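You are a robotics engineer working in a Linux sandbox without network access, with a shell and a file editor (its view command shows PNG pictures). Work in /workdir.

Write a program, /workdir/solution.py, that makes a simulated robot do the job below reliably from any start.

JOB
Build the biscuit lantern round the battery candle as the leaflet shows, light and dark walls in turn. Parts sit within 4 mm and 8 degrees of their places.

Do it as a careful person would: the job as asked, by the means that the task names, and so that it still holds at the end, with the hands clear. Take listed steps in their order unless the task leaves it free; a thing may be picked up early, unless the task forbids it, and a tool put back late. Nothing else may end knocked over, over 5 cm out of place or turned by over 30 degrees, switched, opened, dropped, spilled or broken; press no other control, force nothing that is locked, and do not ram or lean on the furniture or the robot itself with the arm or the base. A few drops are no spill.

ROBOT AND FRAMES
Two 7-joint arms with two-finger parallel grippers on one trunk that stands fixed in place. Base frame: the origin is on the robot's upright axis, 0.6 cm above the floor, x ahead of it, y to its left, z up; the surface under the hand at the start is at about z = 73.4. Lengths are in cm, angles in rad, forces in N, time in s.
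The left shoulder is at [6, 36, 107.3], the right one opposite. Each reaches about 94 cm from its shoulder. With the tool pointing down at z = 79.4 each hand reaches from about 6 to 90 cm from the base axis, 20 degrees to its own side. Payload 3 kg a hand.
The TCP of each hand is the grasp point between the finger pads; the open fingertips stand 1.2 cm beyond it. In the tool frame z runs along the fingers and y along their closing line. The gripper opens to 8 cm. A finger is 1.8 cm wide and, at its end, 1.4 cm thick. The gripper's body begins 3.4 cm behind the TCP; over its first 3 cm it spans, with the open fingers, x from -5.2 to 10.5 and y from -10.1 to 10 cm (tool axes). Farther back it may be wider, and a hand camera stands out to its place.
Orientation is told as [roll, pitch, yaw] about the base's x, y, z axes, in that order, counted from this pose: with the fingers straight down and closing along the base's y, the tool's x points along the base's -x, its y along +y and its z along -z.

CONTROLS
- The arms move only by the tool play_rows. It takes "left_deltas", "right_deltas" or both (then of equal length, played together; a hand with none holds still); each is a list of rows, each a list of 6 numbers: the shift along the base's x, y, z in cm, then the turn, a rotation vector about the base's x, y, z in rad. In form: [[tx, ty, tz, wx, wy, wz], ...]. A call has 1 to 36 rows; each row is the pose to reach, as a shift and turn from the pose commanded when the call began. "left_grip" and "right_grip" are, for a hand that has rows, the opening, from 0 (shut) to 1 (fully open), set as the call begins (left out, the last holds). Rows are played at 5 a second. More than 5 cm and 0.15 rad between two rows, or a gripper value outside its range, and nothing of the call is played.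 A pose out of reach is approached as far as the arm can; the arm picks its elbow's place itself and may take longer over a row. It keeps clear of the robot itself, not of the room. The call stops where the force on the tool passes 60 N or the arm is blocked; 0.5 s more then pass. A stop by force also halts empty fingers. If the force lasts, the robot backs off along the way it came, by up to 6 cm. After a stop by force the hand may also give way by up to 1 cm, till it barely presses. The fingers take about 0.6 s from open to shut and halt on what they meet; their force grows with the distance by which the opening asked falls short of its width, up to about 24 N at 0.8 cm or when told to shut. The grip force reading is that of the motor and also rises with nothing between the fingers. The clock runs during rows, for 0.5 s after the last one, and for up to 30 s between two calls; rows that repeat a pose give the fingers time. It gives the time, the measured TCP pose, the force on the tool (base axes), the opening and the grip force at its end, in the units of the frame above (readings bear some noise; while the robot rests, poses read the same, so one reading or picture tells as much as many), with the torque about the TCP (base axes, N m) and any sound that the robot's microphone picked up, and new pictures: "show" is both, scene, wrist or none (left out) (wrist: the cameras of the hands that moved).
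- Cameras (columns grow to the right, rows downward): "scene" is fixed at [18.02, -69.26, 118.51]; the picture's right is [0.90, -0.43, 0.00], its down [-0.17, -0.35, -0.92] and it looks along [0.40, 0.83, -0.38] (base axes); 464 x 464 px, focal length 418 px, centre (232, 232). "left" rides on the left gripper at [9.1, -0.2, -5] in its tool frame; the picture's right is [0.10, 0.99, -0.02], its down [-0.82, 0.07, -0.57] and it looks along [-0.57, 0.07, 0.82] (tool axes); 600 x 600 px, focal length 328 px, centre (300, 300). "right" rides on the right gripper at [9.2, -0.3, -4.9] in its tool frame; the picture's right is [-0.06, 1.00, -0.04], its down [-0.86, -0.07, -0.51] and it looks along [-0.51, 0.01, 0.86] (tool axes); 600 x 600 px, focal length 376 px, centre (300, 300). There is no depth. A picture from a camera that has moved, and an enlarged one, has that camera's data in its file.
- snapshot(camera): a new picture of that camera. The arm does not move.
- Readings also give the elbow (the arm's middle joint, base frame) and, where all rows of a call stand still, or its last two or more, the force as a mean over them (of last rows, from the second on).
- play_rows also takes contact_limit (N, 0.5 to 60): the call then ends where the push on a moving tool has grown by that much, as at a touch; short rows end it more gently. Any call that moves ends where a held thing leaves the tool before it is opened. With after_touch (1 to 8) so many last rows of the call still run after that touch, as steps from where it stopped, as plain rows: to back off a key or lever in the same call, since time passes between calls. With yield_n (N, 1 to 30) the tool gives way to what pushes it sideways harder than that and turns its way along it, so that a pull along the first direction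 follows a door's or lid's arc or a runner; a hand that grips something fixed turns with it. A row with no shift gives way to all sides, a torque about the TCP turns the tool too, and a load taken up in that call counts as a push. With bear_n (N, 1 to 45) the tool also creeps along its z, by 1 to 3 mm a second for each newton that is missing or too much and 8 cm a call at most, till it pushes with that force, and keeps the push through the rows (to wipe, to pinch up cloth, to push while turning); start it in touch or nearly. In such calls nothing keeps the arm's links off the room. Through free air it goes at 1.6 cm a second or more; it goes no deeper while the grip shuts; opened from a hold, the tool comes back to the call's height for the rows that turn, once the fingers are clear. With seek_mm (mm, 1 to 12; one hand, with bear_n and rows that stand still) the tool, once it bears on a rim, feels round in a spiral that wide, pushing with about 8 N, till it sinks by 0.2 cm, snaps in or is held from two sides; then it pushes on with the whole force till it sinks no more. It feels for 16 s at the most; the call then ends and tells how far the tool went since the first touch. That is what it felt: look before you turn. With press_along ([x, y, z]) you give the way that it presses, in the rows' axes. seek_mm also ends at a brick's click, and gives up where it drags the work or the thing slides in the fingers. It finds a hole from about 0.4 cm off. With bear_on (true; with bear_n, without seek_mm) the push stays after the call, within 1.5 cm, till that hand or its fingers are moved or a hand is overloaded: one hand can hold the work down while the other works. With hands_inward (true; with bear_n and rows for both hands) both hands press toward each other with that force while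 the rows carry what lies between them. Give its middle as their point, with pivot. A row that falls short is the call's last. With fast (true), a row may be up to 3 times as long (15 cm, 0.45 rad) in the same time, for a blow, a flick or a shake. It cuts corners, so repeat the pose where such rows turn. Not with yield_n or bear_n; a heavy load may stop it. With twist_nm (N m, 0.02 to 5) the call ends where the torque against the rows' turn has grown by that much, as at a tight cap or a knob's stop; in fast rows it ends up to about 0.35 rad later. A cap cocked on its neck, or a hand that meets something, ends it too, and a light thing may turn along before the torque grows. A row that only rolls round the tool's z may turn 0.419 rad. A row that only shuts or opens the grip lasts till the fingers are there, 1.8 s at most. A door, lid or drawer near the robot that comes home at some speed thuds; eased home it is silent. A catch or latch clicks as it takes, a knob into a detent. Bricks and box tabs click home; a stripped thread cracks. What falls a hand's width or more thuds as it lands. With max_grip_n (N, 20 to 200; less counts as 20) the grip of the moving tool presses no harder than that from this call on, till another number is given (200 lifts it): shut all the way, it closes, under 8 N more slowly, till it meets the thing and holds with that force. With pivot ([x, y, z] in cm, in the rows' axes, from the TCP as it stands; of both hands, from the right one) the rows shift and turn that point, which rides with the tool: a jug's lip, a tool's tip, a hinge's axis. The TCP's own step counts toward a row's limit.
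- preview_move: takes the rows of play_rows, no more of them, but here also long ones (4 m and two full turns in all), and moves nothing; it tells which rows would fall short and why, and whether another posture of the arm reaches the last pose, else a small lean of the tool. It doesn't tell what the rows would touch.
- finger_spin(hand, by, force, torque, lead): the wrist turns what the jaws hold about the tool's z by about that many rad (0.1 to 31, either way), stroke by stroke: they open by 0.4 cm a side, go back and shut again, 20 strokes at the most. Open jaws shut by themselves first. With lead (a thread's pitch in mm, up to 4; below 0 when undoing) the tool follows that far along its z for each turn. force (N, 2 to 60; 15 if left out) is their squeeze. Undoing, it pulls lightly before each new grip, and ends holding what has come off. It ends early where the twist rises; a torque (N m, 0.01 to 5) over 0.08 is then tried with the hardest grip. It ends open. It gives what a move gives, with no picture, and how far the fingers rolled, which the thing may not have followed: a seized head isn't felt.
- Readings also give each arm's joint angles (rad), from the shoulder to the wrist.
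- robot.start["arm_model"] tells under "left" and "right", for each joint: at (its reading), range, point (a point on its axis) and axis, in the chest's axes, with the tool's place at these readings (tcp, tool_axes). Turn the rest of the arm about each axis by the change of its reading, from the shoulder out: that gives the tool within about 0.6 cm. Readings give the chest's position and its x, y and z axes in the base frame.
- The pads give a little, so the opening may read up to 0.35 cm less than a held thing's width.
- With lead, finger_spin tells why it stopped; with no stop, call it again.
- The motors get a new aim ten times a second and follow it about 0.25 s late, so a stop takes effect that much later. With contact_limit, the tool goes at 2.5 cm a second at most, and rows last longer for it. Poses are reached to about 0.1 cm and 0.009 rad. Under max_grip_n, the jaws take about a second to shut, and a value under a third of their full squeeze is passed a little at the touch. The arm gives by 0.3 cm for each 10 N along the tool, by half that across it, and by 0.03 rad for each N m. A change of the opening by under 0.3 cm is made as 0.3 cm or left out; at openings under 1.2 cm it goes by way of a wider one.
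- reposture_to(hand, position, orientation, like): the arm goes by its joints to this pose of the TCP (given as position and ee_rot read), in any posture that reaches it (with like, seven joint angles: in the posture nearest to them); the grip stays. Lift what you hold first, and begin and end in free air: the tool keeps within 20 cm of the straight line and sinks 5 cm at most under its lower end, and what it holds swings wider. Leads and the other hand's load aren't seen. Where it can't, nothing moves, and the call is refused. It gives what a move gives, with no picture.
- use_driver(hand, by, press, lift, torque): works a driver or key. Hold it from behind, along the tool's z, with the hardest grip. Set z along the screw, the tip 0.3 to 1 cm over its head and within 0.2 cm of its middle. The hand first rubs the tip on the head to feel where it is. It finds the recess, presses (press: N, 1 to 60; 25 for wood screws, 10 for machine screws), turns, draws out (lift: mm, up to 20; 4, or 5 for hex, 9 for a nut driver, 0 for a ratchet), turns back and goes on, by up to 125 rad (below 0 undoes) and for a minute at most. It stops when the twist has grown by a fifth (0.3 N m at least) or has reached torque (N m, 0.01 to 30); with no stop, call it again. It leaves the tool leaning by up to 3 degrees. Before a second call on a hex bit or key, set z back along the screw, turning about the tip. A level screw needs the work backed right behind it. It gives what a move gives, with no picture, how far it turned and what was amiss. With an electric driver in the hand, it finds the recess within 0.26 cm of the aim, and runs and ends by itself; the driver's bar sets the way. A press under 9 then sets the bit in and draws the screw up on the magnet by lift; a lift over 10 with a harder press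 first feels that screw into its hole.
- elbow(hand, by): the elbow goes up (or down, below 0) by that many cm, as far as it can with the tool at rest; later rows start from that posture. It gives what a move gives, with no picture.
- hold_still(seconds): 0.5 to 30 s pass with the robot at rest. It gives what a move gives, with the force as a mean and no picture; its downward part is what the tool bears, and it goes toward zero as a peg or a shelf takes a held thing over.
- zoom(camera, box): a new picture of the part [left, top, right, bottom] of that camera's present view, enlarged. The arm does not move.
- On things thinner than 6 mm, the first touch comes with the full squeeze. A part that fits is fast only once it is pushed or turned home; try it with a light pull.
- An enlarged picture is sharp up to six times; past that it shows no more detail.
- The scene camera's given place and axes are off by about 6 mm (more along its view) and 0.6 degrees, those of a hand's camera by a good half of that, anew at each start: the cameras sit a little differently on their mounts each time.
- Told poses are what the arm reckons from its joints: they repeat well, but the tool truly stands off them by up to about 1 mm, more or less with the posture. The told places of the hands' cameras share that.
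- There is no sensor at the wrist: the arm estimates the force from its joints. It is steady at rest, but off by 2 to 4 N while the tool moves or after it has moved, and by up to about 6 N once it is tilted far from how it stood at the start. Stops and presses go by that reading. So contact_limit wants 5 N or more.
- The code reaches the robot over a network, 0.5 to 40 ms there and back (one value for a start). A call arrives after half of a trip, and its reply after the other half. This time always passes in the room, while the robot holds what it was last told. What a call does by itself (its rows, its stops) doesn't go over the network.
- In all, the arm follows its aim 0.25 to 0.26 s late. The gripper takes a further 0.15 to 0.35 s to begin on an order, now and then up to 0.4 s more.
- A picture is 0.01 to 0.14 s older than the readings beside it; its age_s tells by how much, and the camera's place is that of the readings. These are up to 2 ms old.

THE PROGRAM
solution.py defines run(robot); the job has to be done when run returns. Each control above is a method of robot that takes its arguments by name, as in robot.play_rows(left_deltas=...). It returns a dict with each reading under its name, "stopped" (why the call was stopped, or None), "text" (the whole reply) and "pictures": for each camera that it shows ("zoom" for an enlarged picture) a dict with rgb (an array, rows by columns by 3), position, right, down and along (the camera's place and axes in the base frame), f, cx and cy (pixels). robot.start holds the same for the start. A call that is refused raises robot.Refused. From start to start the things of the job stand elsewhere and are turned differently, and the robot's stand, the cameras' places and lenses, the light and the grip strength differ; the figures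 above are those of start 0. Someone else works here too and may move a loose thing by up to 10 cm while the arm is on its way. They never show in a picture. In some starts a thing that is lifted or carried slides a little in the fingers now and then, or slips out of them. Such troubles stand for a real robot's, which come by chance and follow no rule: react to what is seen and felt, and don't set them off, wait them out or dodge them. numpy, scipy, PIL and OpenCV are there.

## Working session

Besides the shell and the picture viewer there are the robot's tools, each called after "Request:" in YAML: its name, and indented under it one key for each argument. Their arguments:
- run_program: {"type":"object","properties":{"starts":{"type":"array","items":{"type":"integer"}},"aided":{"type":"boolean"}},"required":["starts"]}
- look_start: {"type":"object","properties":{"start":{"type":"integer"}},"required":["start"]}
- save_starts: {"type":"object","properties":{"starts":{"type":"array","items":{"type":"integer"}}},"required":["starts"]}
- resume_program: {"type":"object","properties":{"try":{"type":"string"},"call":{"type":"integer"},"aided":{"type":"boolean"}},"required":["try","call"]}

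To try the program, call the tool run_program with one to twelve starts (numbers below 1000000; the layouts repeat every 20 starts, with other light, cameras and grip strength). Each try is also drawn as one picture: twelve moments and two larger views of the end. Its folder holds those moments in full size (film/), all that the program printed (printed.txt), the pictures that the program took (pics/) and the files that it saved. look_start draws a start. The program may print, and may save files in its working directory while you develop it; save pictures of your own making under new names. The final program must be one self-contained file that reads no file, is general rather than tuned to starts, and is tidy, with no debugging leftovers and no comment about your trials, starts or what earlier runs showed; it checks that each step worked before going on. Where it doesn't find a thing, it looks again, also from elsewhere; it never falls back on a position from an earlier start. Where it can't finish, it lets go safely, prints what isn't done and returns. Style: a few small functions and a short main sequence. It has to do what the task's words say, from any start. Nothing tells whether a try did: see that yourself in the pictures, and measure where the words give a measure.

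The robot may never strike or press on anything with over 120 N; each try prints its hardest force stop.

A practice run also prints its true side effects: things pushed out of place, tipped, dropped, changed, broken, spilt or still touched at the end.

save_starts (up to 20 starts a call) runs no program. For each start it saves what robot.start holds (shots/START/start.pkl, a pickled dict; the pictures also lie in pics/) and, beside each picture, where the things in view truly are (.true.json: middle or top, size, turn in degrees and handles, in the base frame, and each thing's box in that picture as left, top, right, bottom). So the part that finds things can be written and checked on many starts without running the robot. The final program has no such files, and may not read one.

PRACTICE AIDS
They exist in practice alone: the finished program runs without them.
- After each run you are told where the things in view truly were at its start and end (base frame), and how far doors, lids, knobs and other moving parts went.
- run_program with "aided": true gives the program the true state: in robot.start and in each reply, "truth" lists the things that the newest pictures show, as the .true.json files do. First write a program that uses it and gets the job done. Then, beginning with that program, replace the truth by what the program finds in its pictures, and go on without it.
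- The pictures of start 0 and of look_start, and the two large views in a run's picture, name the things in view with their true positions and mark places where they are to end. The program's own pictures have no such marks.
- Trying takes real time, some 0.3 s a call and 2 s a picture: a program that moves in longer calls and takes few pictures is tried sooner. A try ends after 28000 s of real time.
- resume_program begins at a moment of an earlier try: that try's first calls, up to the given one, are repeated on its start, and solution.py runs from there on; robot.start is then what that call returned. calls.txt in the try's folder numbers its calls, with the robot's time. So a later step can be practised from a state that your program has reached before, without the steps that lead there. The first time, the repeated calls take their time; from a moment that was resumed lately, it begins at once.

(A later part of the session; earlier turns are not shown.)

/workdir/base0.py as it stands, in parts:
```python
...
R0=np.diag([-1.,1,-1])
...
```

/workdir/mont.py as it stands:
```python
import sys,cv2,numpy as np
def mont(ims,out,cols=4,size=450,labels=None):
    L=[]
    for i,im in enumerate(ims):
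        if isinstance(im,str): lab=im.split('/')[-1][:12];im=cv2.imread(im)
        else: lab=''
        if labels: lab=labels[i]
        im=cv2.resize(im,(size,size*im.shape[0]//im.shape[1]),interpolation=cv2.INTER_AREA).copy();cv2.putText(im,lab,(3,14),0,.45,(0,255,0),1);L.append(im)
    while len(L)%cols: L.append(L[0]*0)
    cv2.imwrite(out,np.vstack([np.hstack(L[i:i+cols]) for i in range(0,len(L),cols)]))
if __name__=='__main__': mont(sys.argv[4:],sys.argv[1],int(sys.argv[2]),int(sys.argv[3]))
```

Request:
run_program:
  starts: [0]
  aided: true

```text
start 0: the program ran to its end; ended at 53 s after 46 calls; force stops 0; side effects: none; picture: runs/003_start0/film.png
truly, at the start (base frame, cm): battery candle middle [51.1, -8.3, 76.4], turned 148.0 degrees; star wall middle [61.9, 33.8, 79.0], turned -96.0 degrees; arch wall middle [55.2, 32.8, 79.0], turned -93.0 degrees; star wall middle [70.6, 23.1, 79.0], turned -93.0 degrees; arch wall middle [52.6, 22.8, 79.0], turned 103.0 degrees; star wall middle [69.7, 34.0, 79.0], turned 82.0 degrees; arch wall middle [60.7, 21.3, 79.0], turned -75.0 degrees; lantern roof middle [69.7, -15.9, 77.9], turned -80.0 degrees; large ring biscuit middle [47.8, 8.9, 75.3], turned 8.0 degrees; small ring biscuit middle [42.5, -19.7, 74.9], turned -103.0 degrees; meringue dome middle [77.4, 0.8, 75.7], turned 79.0 degrees; crescent topper middle [46.1, -17.2, 77.7], turned 38.0 degrees; cookie pack middle [52.2, -31.3, 75.2], turned -82.0 degrees; lantern base middle [64.3, 7.3, 76.1], turned -93.0 degrees; wooden parts board middle [62.3, 7.4, 74.7], turned -93.0 degrees; cookie pack middle [68.5, -31.1, 75.2], turned -93.0 degrees
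truly, at the end (base frame, cm): battery candle middle [51.1, -8.3, 76.4], turned 148.0 degrees; star wall middle [61.9, 33.8, 79.0], turned -96.0 degrees; arch wall middle [55.2, 32.8, 79.0], turned -93.0 degrees; star wall middle [70.6, 23.1, 79.0], turned -93.0 degrees; arch wall middle [52.6, 22.8, 79.0], turned 103.0 degrees; star wall middle [69.7, 34.0, 79.0], turned 82.0 degrees; arch wall middle [60.7, 21.3, 79.0], turned -75.0 degrees; lantern roof middle [69.7, -15.9, 77.9], turned -80.0 degrees; large ring biscuit middle [47.8, 8.9, 75.3], turned 8.0 degrees; small ring biscuit middle [42.5, -19.7, 74.9], turned -103.0 degrees; meringue dome middle [77.4, 0.8, 75.7], turned 79.0 degrees; crescent topper middle [46.1, -17.2, 77.7], turned 38.0 degrees; folded teal t-shirt middle [66.4, 56.3, 76.4], turned -92.0 degrees; folded teal t-shirt middle [67.0, 55.5, 74.4], turned -94.0 degrees; leaflet middle [96.0, 0.6, 86.7], turned -95.0 degrees
 3.0], 'yaw': -93.0, 'tilt': 0, 'foot_top_z': [74.6, 77.6]}, {'name': 'wooden parts board', 'centre': [62.3, 7.4, 74.7], 'size': [61.9, 34.9, 2.6], 'yaw': -93.0, 'tilt': 0, 'foot_top_z': [73.4, 76.0]}], 'pictures': {}}
{'stopped': None, 'text': 'every row is in reach', 'every row is in reach': '', 'truth': [{'name': 'battery candle', 'centre': [51.1, -8.3, 76.4], 'size': [3.6, 3.6, 3.5], 'yaw': 148.0, 'tilt': 0, 'foot_top_z': [74.6, 78.1]}, {'name': 'star wall', 'centre': [61.9, 33.8, 79.0], 'size': [4.6, 0.6, 8.8], 'yaw': -96.0, 'tilt': 0, 'foot_top_z': [74.6, 83.4]}, {'name': 'arch wall', 'centre': [55.2, 32.8, 79.0], 'size': [4.6, 0.6, 8.8], 'yaw': -93.0, 'tilt': 0, 'foot_top_z': [74.6, 83.4]}, {'name': 'star wall', 'centre': [70.6, 23.1, 79.0], 'size': [4.6, 0.6, 8.8], 'yaw': -93.0, 'tilt': 0, 'foot_top_z': [74.6, 83.4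]}, {'name': 'arch wall', 'centre': [52.6, 22.8, 79.0], 'size': [4.6, 0.6, 8.8], 'yaw': 103.0, 'tilt': 0, 'foot_top_z': [74.6, 83.4]}, {'name': 'star wall', 'centre': [69.7, 34.0, 79.0], 'size': [4.6, 0.6, 8.8], 'yaw': 82.0, 'tilt': 0, 'foot_top_z': [74.6, 83.4]}, {'name': 'arch wall', 'centre': [60.7, 21.3, 79.0], 'size': [4.6, 0.6, 8.8], 'yaw': -75.0, 'tilt': 0, 'foot_top_z': [74.6, 83.4]}, {'name': 'lantern roof', 'centre': [69.7, -15.9, 77.9], 'size': [13.8, 12.0, 6.6], 'yaw': -80.0, 'tilt': 0, 'foot_top_z': [74.6, 81.2]}, {'name': 'large ring biscuit', 'centre': [47.8, 8.9, 75.3], 'size': [5.6, 5.6, 1.3], 'yaw': 8.0, 'tilt': 0, 'foot_top_z': [74.6, 75.9]}, {'name': 'small ring biscuit', 'centre': [42.5, -19.7, 74.9], 'size': [4.2, 4.2, 1.3], 'yaw': -103.0, 'tilt': 26, 'foot_top_z': [73.3, 76.6]}, {'name': 'meringue dome', 'centre': [77.4, 0.8, 75.7], 'size': [3.5, 3.5, 2.2], 'yaw': 79.0, 'tilt': 0, 'foot_top_z': [74.6, 76.8]}, {'name': 'crescent topper', 'centre': [46.1, -17.2, 77.7], 'size': [4.0, 0.7, 6.1], 'yaw': 38.0, 'tilt': 0, 'foot_top_z': [74.6, 80.7]}, {'name': 'cookie pack', 'centre': [52.2, -31.3, 75.2], 'size': [5.5, 8.8, 3.5], 'yaw': -82.0, 'tilt': 0, 'foot_top_z': [73.4, 76.9]}, {'name': 'cookie pack', 'centre': [68.5, -31.1, 75.2], 'size': [5.5, 8.8, 3.5], 'yaw': -93.0, 'tilt': 0, 'foot_top_z': [73.4, 76.9]}, {'name': 'lantern base', 'centre': [64.3, 7.3, 76.1], 'size': [16.0, 16.0, 3.0], 'yaw': -93.0, 'tilt': 0, 'foot_top_z': [74.6, 77.6]}, {'name': 'wooden parts board', 'centre': [62.3, 7.4, 74.7], 'size': [61.9, 34.9, 2.6], 'yaw': -93.0, 'tilt': 0, 'foot_top_z': [73.4, 76.0]}], 'pictures': {}}
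real 56.5707323551178
```

Request:
save_starts:
  starts: [20,24,33,40]

```text
shots/20: start.pkl, pics/000_scene.true.json, pics/000_right.true.json, pics/000_left.true.json
shots/24: start.pkl, pics/000_scene.true.json, pics/000_right.true.json, pics/000_left.true.json
shots/33: start.pkl, pics/000_scene.true.json, pics/000_right.true.json, pics/000_left.true.json
shots/40: start.pkl, pics/000_scene.true.json, pics/000_right.true.json, pics/000_left.true.json
```

```bash
cd /workdir; cut -c1-700 runs/003_start0/printed.txt | head -1; python3 -c "
import json,glob,pickle
for s in [0,20,40,4,24,33]:
    T={}
    for f in glob.glob(f'shots/{s}/pics/*.true.json'):
        for t in json.load(open(f))['things']:
            T[t['name']]=t
    print(s,[(k[:12],T[k]['centre'],T[k]['size'][0]) for k in ['lantern base','battery candle','small ring biscuit'] if k in T])
from mont import *
L=pickle.load(open('runs/003_start0/log.pkl','rb'))
f=lambda t:[l['pic']['rgb'][::-1,::-1,::-1] for l in L if l['tag'] in t]
mont(f(['hand0','hand90','fing0','fing90'])+f(['base'])[-1:]+f(['candle','large','roof','cres','dome'])+f(['leaf']),'v/a.jpg',4,450)
"
```

```text
{'stopped': None, 'text': 'right hand would fall short: row 3 (row 3: joint 1 at its end (1 is at the shoulder); short by 15.5 cm and 0.698 rad; no clear posture reaches the last pose from here)', 'right hand would fall short': 'row 3 (row 3: joint 1 at its end (1 is at the shoulder); short by 15.5 cm and 0.698 rad; no clear posture reaches the last pose from here)', 'truth': [{'name': 'battery candle', 'centre': [51.1, -8.3, 76.4], 'size': [3.6, 3.6, 3.5], 'yaw': 148.0, 'tilt': 0, 'foot_top_z': [74.6, 78.1]}, {'name': 'star wall', 'centre': [61.9, 33.8, 79.0], 'size': [4.6, 0.6, 8.8], 'yaw': -96.0, 'tilt': 0, 'foot_top_z':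 [74.6, 83.4]}, {'name': 'arch wall', 'centre': [55.2, 32.8, 79.0], '
0 [('lantern base', [64.3, 7.3, 76.1], 16.0), ('battery cand', [51.1, -8.3, 76.4], 3.6), ('small ring b', [42.5, -19.7, 74.9], 4.2)]
20 [('lantern base', [64.3, 7.3, 76.1], 16.0), ('battery cand', [51.1, -8.3, 76.4], 3.6), ('small ring b', [42.5, -19.7, 74.9], 4.2)]
40 [('lantern base', [64.3, 7.3, 76.1], 16.0), ('battery cand', [51.1, -8.3, 76.4], 3.6), ('small ring b', [42.5, -19.7, 74.9], 4.2)]
4 [('lantern base', [65.3, 0.3, 76.0], 14.8), ('battery cand', [59.8, 13.4, 76.2], 3.3), ('small ring b', [46.9, -16.9, 75.2], 3.9)]
24 [('lantern base', [65.3, 0.3, 76.0], 14.8), ('battery cand', [59.8, 13.4, 76.2], 3.3), ('small ring b', [46.9, -16.9, 75.2], 3.9)]
33 [('lantern base', [71.8, 4.8, 75.8], 15.8), ('battery cand', [53.3, 19.9, 76.1], 3.6), ('small ring b', [52.7, -18.5, 74.7], 4.1)]
```

View /workdir/v/a.jpg

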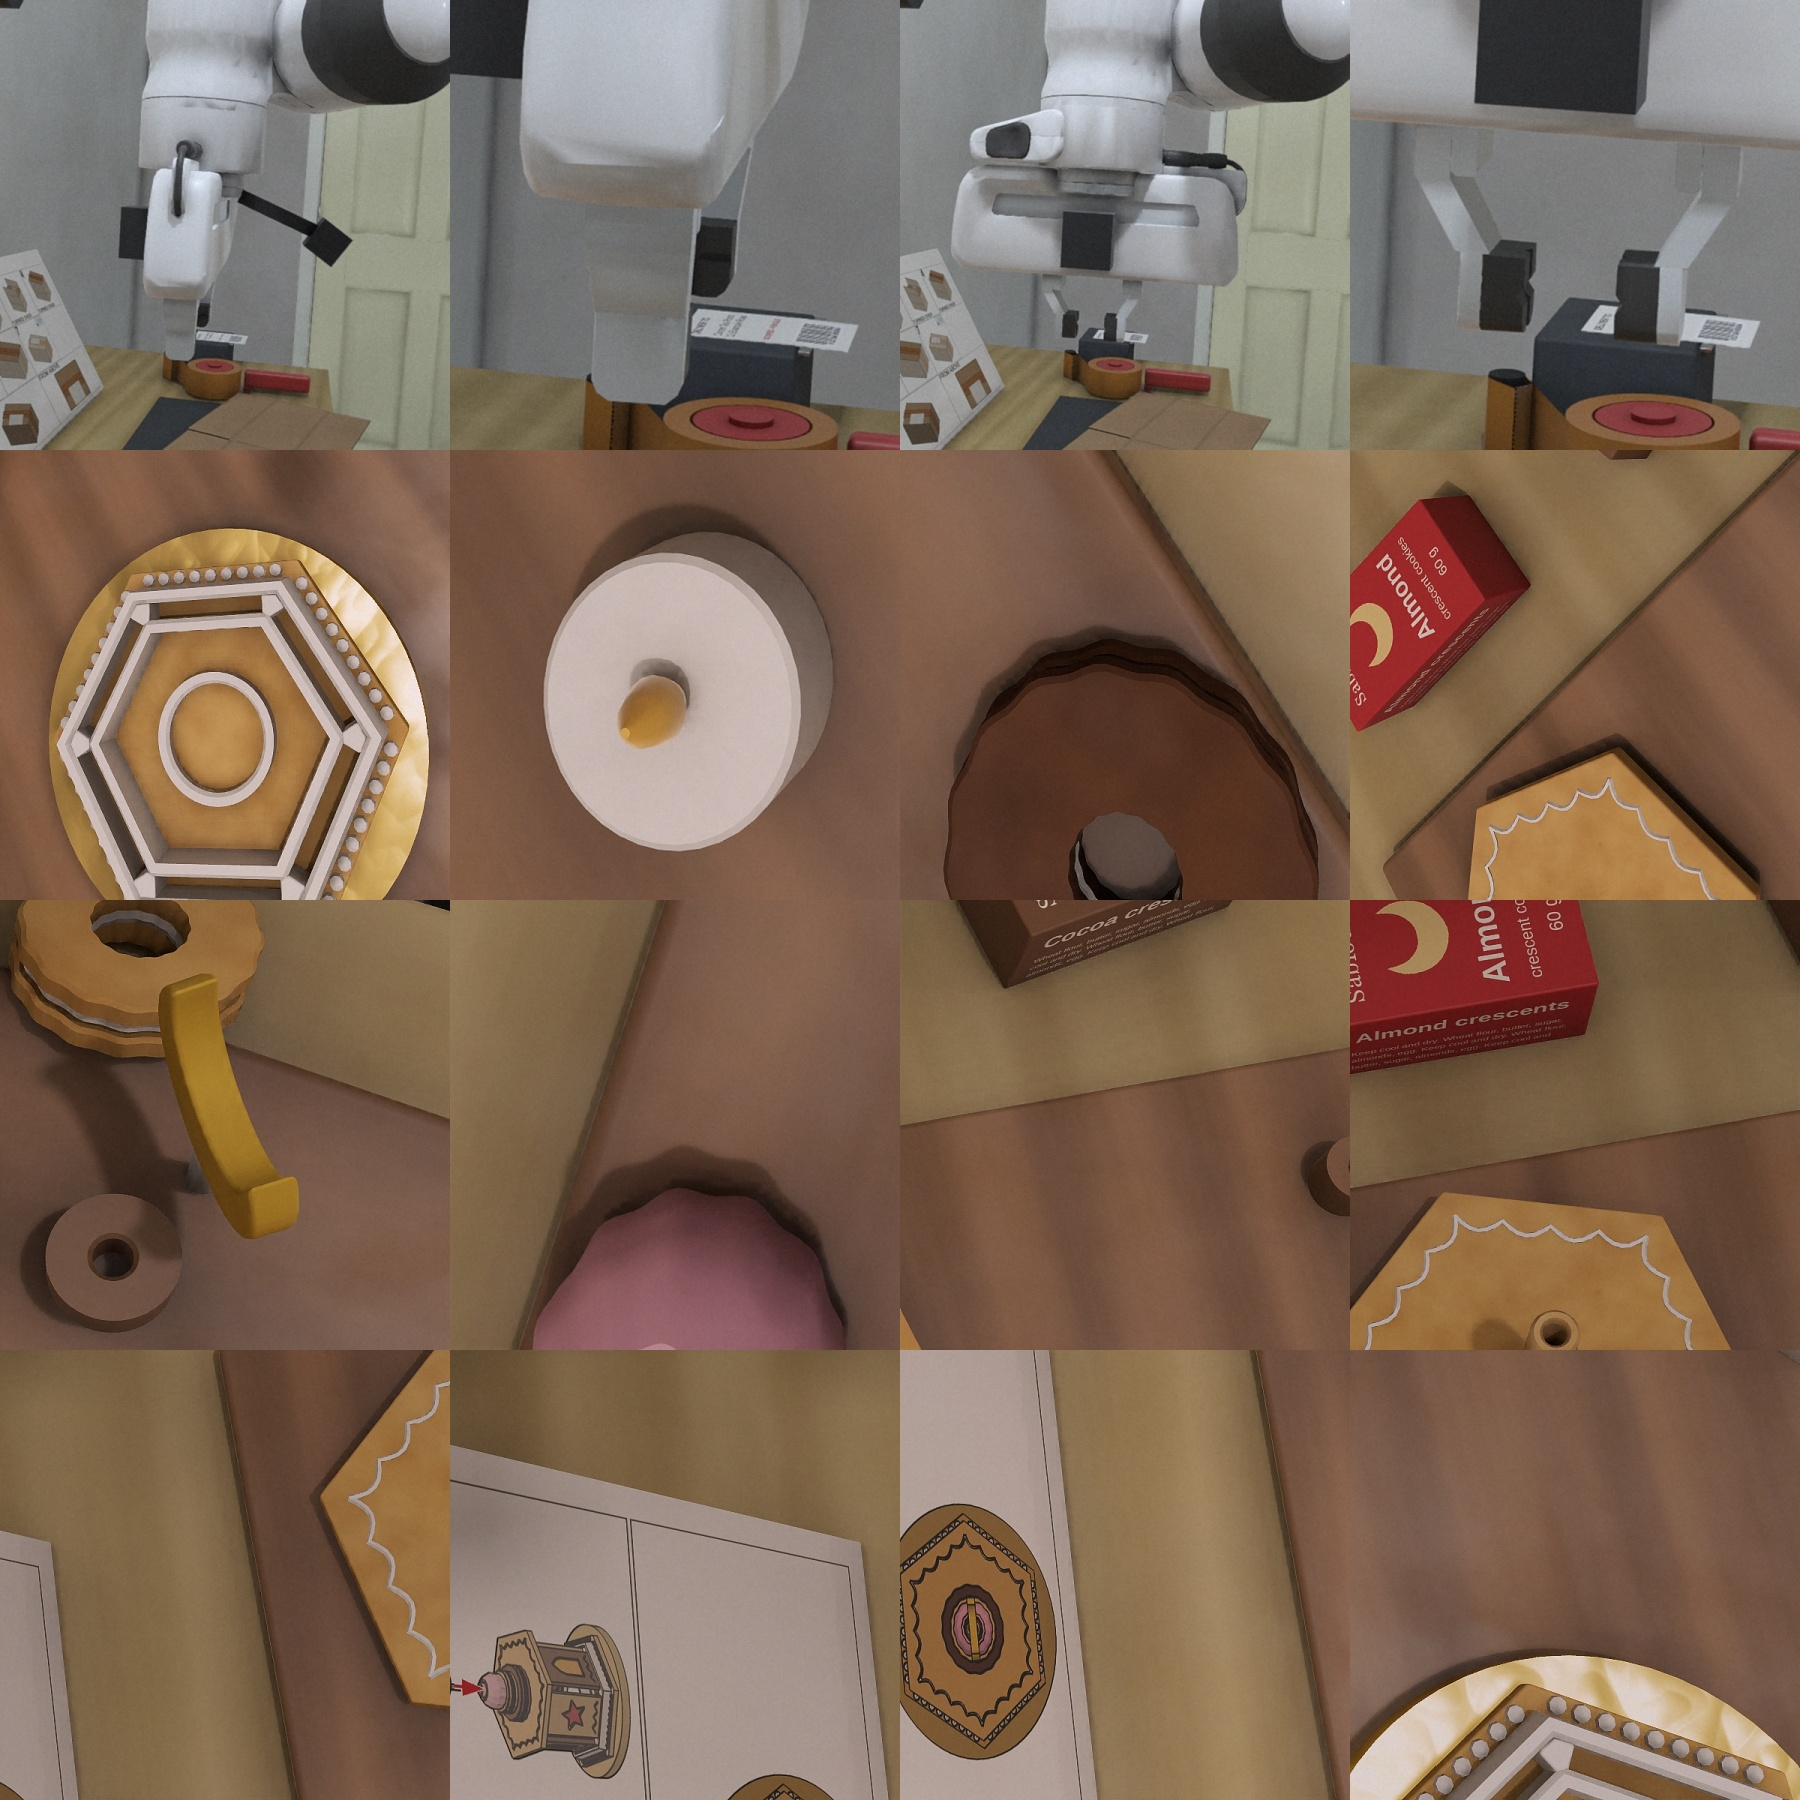

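```bash
cd /workdir; python3 -c "
import pickle
from base0 import *
np.set_printoptions(precision=2,suppress=True)
L=pickle.load(open('runs/003_start0/log.pkl','rb'))
for l in L:
    if 'R' in l: print(l['tag'],l['R'][0],Rot.from_matrix(l['R'][1]@R0).as_euler('xyz'))
# rectify gripper views on tool planes
def proj(pic,P):
    d=P-pic['position'];z=d@pic['along']
    return np.stack([d@pic['right']/z*pic['f']+pic['cx']-.5,d@pic['down']/z*pic['f']+pic['cy']-.5],-1).astype(np.float32)
ims=[]
for l,ax in [(L[0],0),(L[2],1),(L[3],1)]:
    p,R=l['R'];k=25 if l['tag'][0]=='h' else 75
    a,b=np.meshgrid((np.arange(600)-300)/k,(np.arange(600)-500)/k)
    P=p+a[...,None]*R[:,ax]+b[...,None]*R[:,2]
    im=cv2.remap(l['pic']['rgb'][...,::-1].copy(),proj(l['pic'],P),None,1)
    for i in range(-30,30):
        for j in range(-30,30): cv2.circle(im,(300+i*k,500+j*k),1 if i%5 or j%5 else 3,(0,0,255),-1)
    ims.append(im)
cv2.imwrite('v/a.jpg',np.hstack(ims))
"
```

```text
hand0 [ 54.99 -15.06 105.04] [0. 0. 0.]
fing0 [ 54.99 -15.06 105.04] [0. 0. 0.]
hand90 [ 54.99 -15.06 105.04] [0. 0. 0.]
fing90 [ 54.99 -15.06 105.04] [0. 0. 0.]
base [66.43  2.   99.71] [-0.    0.42 -0.  ]
base [ 60.45   2.27 100.51] [-0.    0.17  1.5 ]
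base [ 60.96   1.53 100.53] [-0.    0.17 -1.  ]
base [ 63.05   0.22 100.07] [-0.11  0.05 -2.14]
base [ 62.94   0.25 100.16] [-0.11  0.05 -2.14]
base [ 73.94 -11.7  100.1 ] [-0.12  0.05 -0.64]
base [51.25  0.22 95.09] [ 0.22  0.26 -2.09]
candle [ 37.95 -15.29  95.47] [ 0.22  0.26 -2.09]
large [36.03 -5.32 94.8 ] [ 0.23  0.26 -2.09]
roof [ 44.58 -25.7   95.02] [ 0.37  0.33 -2.17]
cres [ 48.63 -22.37  97.33] [ 0.29  0.31 -2.55]
dome [ 77.34 -21.85  99.63] [ 0.04  0.28 -1.23]
```

View /workdir/v/a.jpg

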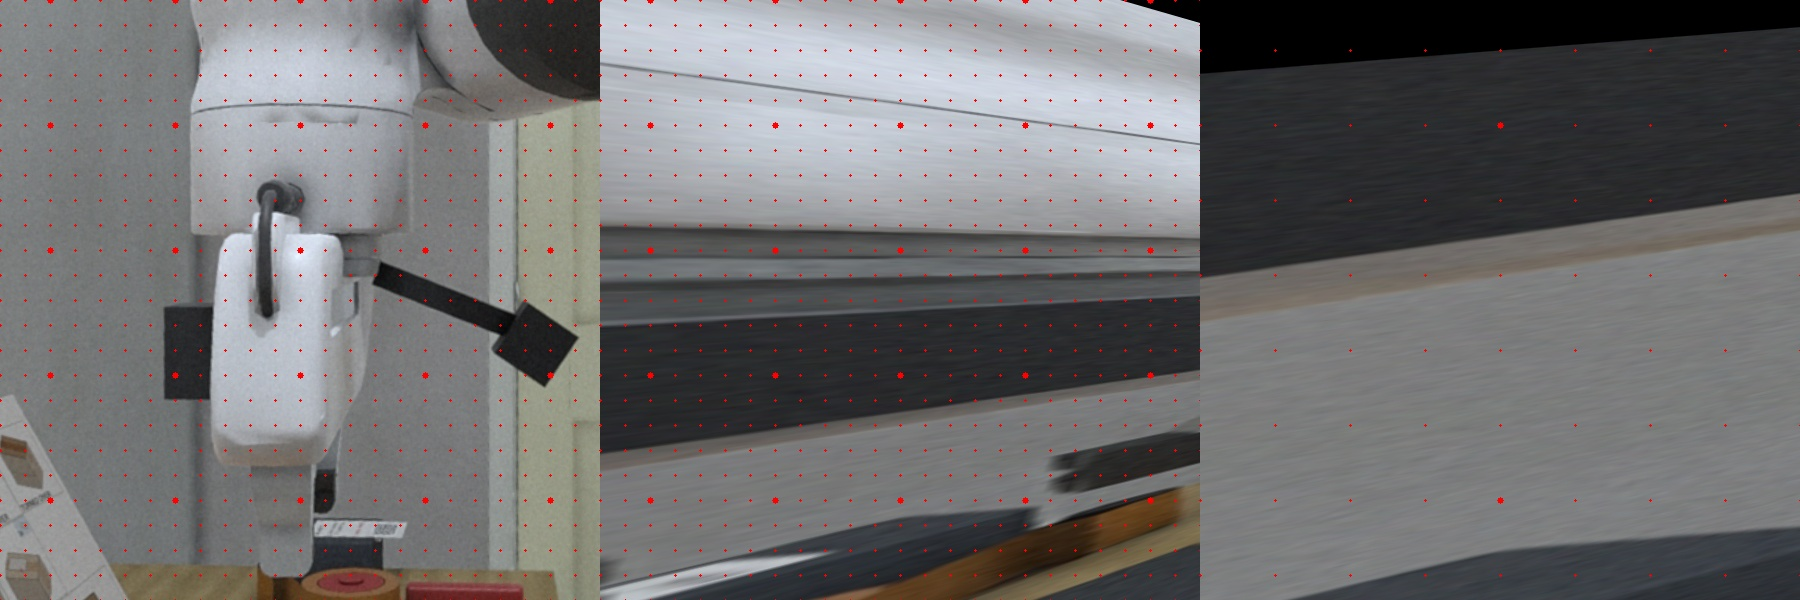

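```bash
cd /workdir; mkdir -p src
cat > base1.py <<'E'
import numpy as np, cv2, pickle, time
from scipy.spatial.transform import Rotation
X,Y,Z=np.eye(3)
DOWN=np.diag([-1.,1,-1,1])
def frame(shift=(0,0,0),turn=(0,0,0)):
    shift,turn=np.broadcast_arrays(np.asarray(shift,float),np.asarray(turn,float))
    T=np.zeros(shift.shape[:-1]+(4,4))
    T[...,:3,:3]=Rotation.from_rotvec(turn.reshape(-1,3).copy()).as_matrix().reshape(shift.shape+(3,))
    T[...,:3,3]=shift;T[...,3,3]=1
    return T
def rotvec(T): return Rotation.from_matrix(T[...,:3,:3]).as_rotvec()
inv=np.linalg.inv
class Arm:
    def __init__(s,robot,side):
        s.robot,s.side=robot,side;s.sign=1 if side=='left' else -1
        s.read(robot.start)
        pic=robot.start['pictures'].get(side) or robot.snapshot(camera=side)['pictures'][side]
        C=frame(pic['position']);C[:3,:3]=np.array([pic['right'],pic['down'],pic['along']]).T
        s.mount=inv(s.pose)@C;s.f=pic['f']
    def read(s,d):
        s.pose=frame(d[s.side+'_position'],Rotation.from_euler('xyz',d[s.side+'_ee_rot']).as_rotvec())@DOWN
        s.force=np.array(d[s.side+'_wrist_force']);s.gap=d[s.side+'_finger_gap'];s.q=np.array(d[s.side+'_joint angles'])
    def split(s,T):
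        ax=np.cross(-Z,T[:3,2]);n=np.linalg.norm(ax)
        lean=ax/max(n,1e-9)*np.arctan2(n,-T[2,2])
        yaw=rotvec(frame(turn=-lean)@T@DOWN)[2]
        mid=np.arctan2(T[1,3]-36*s.sign,T[0,3]-6)-s.sign*np.pi/4
        return np.r_[T[:3,3],lean,mid+(yaw-mid+np.pi)%(2*np.pi)-np.pi]
    def go(s,T,step=3.,hold=1,**k):
        a,b=s.split(s.pose),s.split(T);d=b-a
        n=int(np.ceil(max(.1,np.linalg.norm(d[:3])/step,(np.linalg.norm(d[3:6])+abs(d[6]))/.14)))
        w=a+d*np.minimum(np.arange(1,n+1+hold)/n,1)[:,None]
        P=frame(w[:,:3],w[:,3:6])@frame(turn=w[:,6:]*Z)@DOWN
        if 'grip' in k: k[s.side+'_grip']=k.pop('grip')/8
        for i in range(0,len(P),36):
            Q=P[i:i+36]
            rows=np.c_[Q[:,:3,3]-s.pose[:3,3],rotvec(Q@inv(s.pose))]
            r=s.robot.play_rows(**{s.side+'_deltas':rows.tolist()},**k);s.read(r)
            if r['stopped']: print('STOP',r['stopped']);break
        return r
    def view(s,t,az,nadir,dist,off=.35):
        R=frame(turn=az*Z)@frame(turn=(off-nadir)*Y)@DOWN
        q=s.mount[:3,3]+dist*np.array([-np.sin(off),0,np.cos(off)])
        return frame(np.array(t)-R[:3,:3]@q)@R
    def zoom(s,target=None,rad=None):
        if target is None: r=s.robot.snapshot(camera=s.side);p=r['pictures'][s.side]
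        else:
            q=(inv(s.pose@s.mount)@np.r_[target,1])[:3]
            u=q[:2]/q[2]*s.f+300;h=int(np.clip(rad*np.linalg.norm(q)/q[2]**2*s.f,50,300));u=np.clip(u,h,600-h).astype(int).tolist()
            r=s.robot.zoom(camera=s.side,box=[u[0]-h,u[1]-h,u[0]+h,u[1]+h]);p=r['pictures']['zoom']
        return dict(p,side=s.side,tool=s.pose.copy(),gap=s.gap,truth=r.get('truth'))
E
cat base1.py > solution.py; cat >> solution.py <<'E'
LOG=[]
np.set_printoptions(precision=3,suppress=True)
def run(robot):
    L=Arm(robot,'left');R=Arm(robot,'right')
    def shot(a,tag,t,rad,*v):
        if v:
            T=a.view(t,*v);a.go(T);e=a.split(a.pose)-a.split(T);a.go(T);print(tag,e,a.split(a.pose)-a.split(T),a.q)
        LOG.append(dict(a.zoom(t,rad),tag=tag))
    B=np.array([64.3,7.3,77])
    R.go(frame([45,-40,105])@DOWN)
    for v in [(0,.35,28),(-1.5,.05,26),(-2.9,.35,28),(-1.5,.9,30),(-.05,1.,32),(1.1,.35,28),(0,.0,24)]:
        shot(L,'base',B,8.5,*v)
        shot(L,'rail',B+[-5,0,0],3.5)
    shot(L,'board',[60,27,75],16,0,.1,34)
    shot(L,'large',[47.8,8.9,75.3],3.2,-1,.0,24)
    shot(L,'dome',[77.4,.8,75.7],2,-.6,1.1,30)
    L.go(frame([45,45,105])@DOWN)
    shot(R,'roof',[69.7,-15.9,77.5],7.5,0.3,.0,28)
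    shot(R,'tube',[69.7,-15.9,81],1)
    shot(R,'roof',[69.7,-15.9,77.5],7.5,0.5,1.25,38,.5)
    R.go(frame([45,-20,100])@DOWN)
    shot(R,'cres',[46.1,-17.2,77.7],3.6,2.2,1.,26)
    shot(R,'cres',[46.1,-17.2,77.7],3.6,.66,.9,24)
    shot(R,'candle',[51.1,-8.3,76.4],3,1.3,1.1,34)
    shot(R,'small',[42.5,-19.7,74.9],3,0,.4,24)
    for v in [(0,.35,28),(1.5,.35,26),(2.9,.35,28),(1.5,.9,30),(-.05,.9,32),(-1.1,.35,28)]:
        shot(R,'base',B,8.5,*v)
    shot(R,'leaf',[92,.6,86],22,0,1.05,42)
    for t in [(94,-4,93),(94,-13,93),(91,14,86),(91,5,86)]: shot(R,'leaf',t,5)
    pickle.dump(LOG,open('log.pkl','wb'))
E
```

```text
(no output)
```

Request:
run_program:
  starts: [0]
  aided: true

```text
start 0: the program ran to its end; ended at 107 s after 84 calls; force stops 0; side effects: none; picture: runs/005_start0/film.png
truly, at the start (base frame, cm): battery candle middle [51.1, -8.3, 76.4], turned 148.0 degrees; star wall middle [61.9, 33.8, 79.0], turned -96.0 degrees; arch wall middle [55.2, 32.8, 79.0], turned -93.0 degrees; star wall middle [70.6, 23.1, 79.0], turned -93.0 degrees; arch wall middle [52.6, 22.8, 79.0], turned 103.0 degrees; star wall middle [69.7, 34.0, 79.0], turned 82.0 degrees; arch wall middle [60.7, 21.3, 79.0], turned -75.0 degrees; lantern roof middle [69.7, -15.9, 77.9], turned -80.0 degrees; large ring biscuit middle [47.8, 8.9, 75.3], turned 8.0 degrees; small ring biscuit middle [42.5, -19.7, 74.9], turned -103.0 degrees; meringue dome middle [77.4, 0.8, 75.7], turned 79.0 degrees; crescent topper middle [46.1, -17.2, 77.7], turned 38.0 degrees; cookie pack middle [52.2, -31.3, 75.2], turned -82.0 degrees; lantern base middle [64.3, 7.3, 76.1], turned -93.0 degrees; wooden parts board middle [62.3, 7.4, 74.7], turned -93.0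 degrees; cookie pack middle [68.5, -31.1, 75.2], turned -93.0 degrees
truly, at the end (base frame, cm): battery candle middle [51.1, -8.3, 76.4], turned 148.0 degrees; star wall middle [61.9, 33.8, 79.0], turned -96.0 degrees; arch wall middle [55.2, 32.8, 79.0], turned -93.0 degrees; star wall middle [70.6, 23.1, 79.0], turned -93.0 degrees; arch wall middle [52.6, 22.8, 79.0], turned 103.0 degrees; star wall middle [69.7, 34.0, 79.0], turned 82.0 degrees; arch wall middle [60.7, 21.3, 79.0], turned -75.0 degrees; lantern roof middle [69.7, -15.9, 77.9], turned -80.0 degrees; large ring biscuit middle [47.8, 8.9, 75.3], turned 8.0 degrees; small ring biscuit middle [42.5, -19.7, 74.9], turned -103.0 degrees; meringue dome middle [77.4, 0.8, 75.7], turned 79.0 degrees; crescent topper middle [46.1, -17.2, 77.7], turned 38.0 degrees; lantern base middle [64.3, 7.3, 76.1], turned -93.0 degrees; wooden parts board middle [62.3, 7.4, 74.7], turned -93.0 degrees; folded teal t-shirt middle [66.4, 56.3, 76.4], turned -92.0 degrees; folded teal t-shirt middle [67.0, 55.5, 74.4], turned -94.0 degrees
   0.     0.003  0.     0.   ] [ 0.014 -0.01  -0.     0.     0.003  0.     0.   ] [-0.539  0.431  0.787  1.733 -0.246  1.358  0.321]
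large [-0.063  0.041  0.064 -0.003 -0.003  0.     0.004] [ 0.037  0.011 -0.046  0.001  0.002  0.    -0.004] [-0.14   0.637  0.92   1.838 -0.59   1.33   0.031]
dome [ 0.022 -0.107  0.097  0.001  0.001  0.     0.006] [-0.018  0.083 -0.083 -0.001 -0.004  0.    -0.004] [ 0.325  0.44  -0.089  2.239 -0.812 -0.375  0.532]
roof [-1.231 -1.079  0.3    0.004 -0.017  0.    -0.01 ] [-1.331 -1.029  0.38   0.003 -0.015  0.    -0.011] [ 0.298  1.086  0.007  0.55  -0.007  1.843  0.014]
roof [-0.007 -0.038 -0.077 -0.004  0.001  0.    -0.007] [ 0.073  0.082  0.013  0.001 -0.002  0.     0.006] [ 0.112 -0.147  0.155  2.712  2.318  0.241 -2.496]
cres [ 0.071 -0.011  0.003 -0.003  0.003  0.    -0.   ] [-0.039  0.039  0.013 -0.002  0.002  0.    -0.002] [-0.314  0.208  0.339  2.199  0.49   1.189 -2.456]
cres [-0.068 -0.015  0.005 -0.005 -0.005  0.    -0.002] [ 0.092 -0.005 -0.025  0.     0.003  0.     0.003] [ 0.024 -0.396  0.607  2.932  1.67   0.227 -1.614]
candle [-0.062  0.008 -0.057  0.001  0.001  0.     0.002] [ 0.038 -0.082  0.083  0.001 -0.     0.     0.   ] [-0.202 -0.225  0.209  2.742  1.211  0.829 -2.255]
small [ 0.002  0.03  -0.019  0.002  0.003  0.    -0.003] [ 0.002  0.03  -0.019  0.004  0.003  0.    -0.003] [-0.482 -0.325  0.983  2.719  0.445  0.607  0.119]
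base [ 0.021  0.03   0.048 -0.009 -0.003  0.     0.002] [ 0.021  0.02   0.038  0.004  0.    -0.     0.002] [ 0.073  0.81   0.834  1.347 -0.6    1.239  0.939]
base [ 0.013 -0.016 -0.044  0.002  0.002 -0.     0.004] [-0.067  0.014 -0.044 -0.    -0.003  0.    -0.004] [-0.03   0.944  1.028  1.349 -0.81   1.286 -0.469]
base [ 0.076 -0.041 -0.032  0.    -0.002  0.     0.001] [-0.094  0.019  0.098  0.    -0.002  0.     0.001] [-0.098  1.038  1.206  1.309 -0.956  1.401 -1.843]
base [ 0.018 -0.022 -0.055  0.002 -0.001  0.    -0.001] [ 0.028  0.008 -0.055  0.002  0.     0.     0.001] [-0.77   0.981  1.311  1.993 -0.698  0.668 -0.717]
base [ 0.006  0.016  0.052  0.002  0.002  0.    -0.   ] [ 0.016  0.006  0.052  0.002  0.002  0.    -0.   ] [ 0.176  0.304  0.709  2.093 -1.044  0.719  1.663]
base [-0.042 -0.063 -0.012 -0.004  0.003  0.    -0.001] [-0.012  0.037 -0.042 -0.003  0.001  0.    -0.001] [ 0.202  0.757  0.639  1.319 -0.456  1.211  1.97 ]
leaf [0.03  0.02  0.003 0.006 0.    0.    0.003] [-0.01  -0.06   0.013  0.005  0.     0.     0.002] [-0.024  0.298  0.668  1.871 -1.007  0.639  1.285]
```

```bash
cd /workdir; python3 -c "
import pickle
from mont import *
L=pickle.load(open('runs/005_start0/log.pkl','rb'))
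print([(i,l['tag']) for i,l in enumerate(L)])
idx=[1,3,7,8,14,16,18,19,20,21,22,23,31,32,33,34]
mont([L[i]['rgb'][::-1,::-1,::-1] for i in idx],'v/a.jpg',4,450,[str(i) for i in idx])
"
```

```text
[(0, 'base'), (1, 'rail'), (2, 'base'), (3, 'rail'), (4, 'base'), (5, 'rail'), (6, 'base'), (7, 'rail'), (8, 'base'), (9, 'rail'), (10, 'base'), (11, 'rail'), (12, 'base'), (13, 'rail'), (14, 'board'), (15, 'large'), (16, 'dome'), (17, 'roof'), (18, 'tube'), (19, 'roof'), (20, 'cres'), (21, 'cres'), (22, 'candle'), (23, 'small'), (24, 'base'), (25, 'base'), (26, 'base'), (27, 'base'), (28, 'base'), (29, 'base'), (30, 'leaf'), (31, 'leaf'), (32, 'leaf'), (33, 'leaf'), (34, 'leaf')]
```

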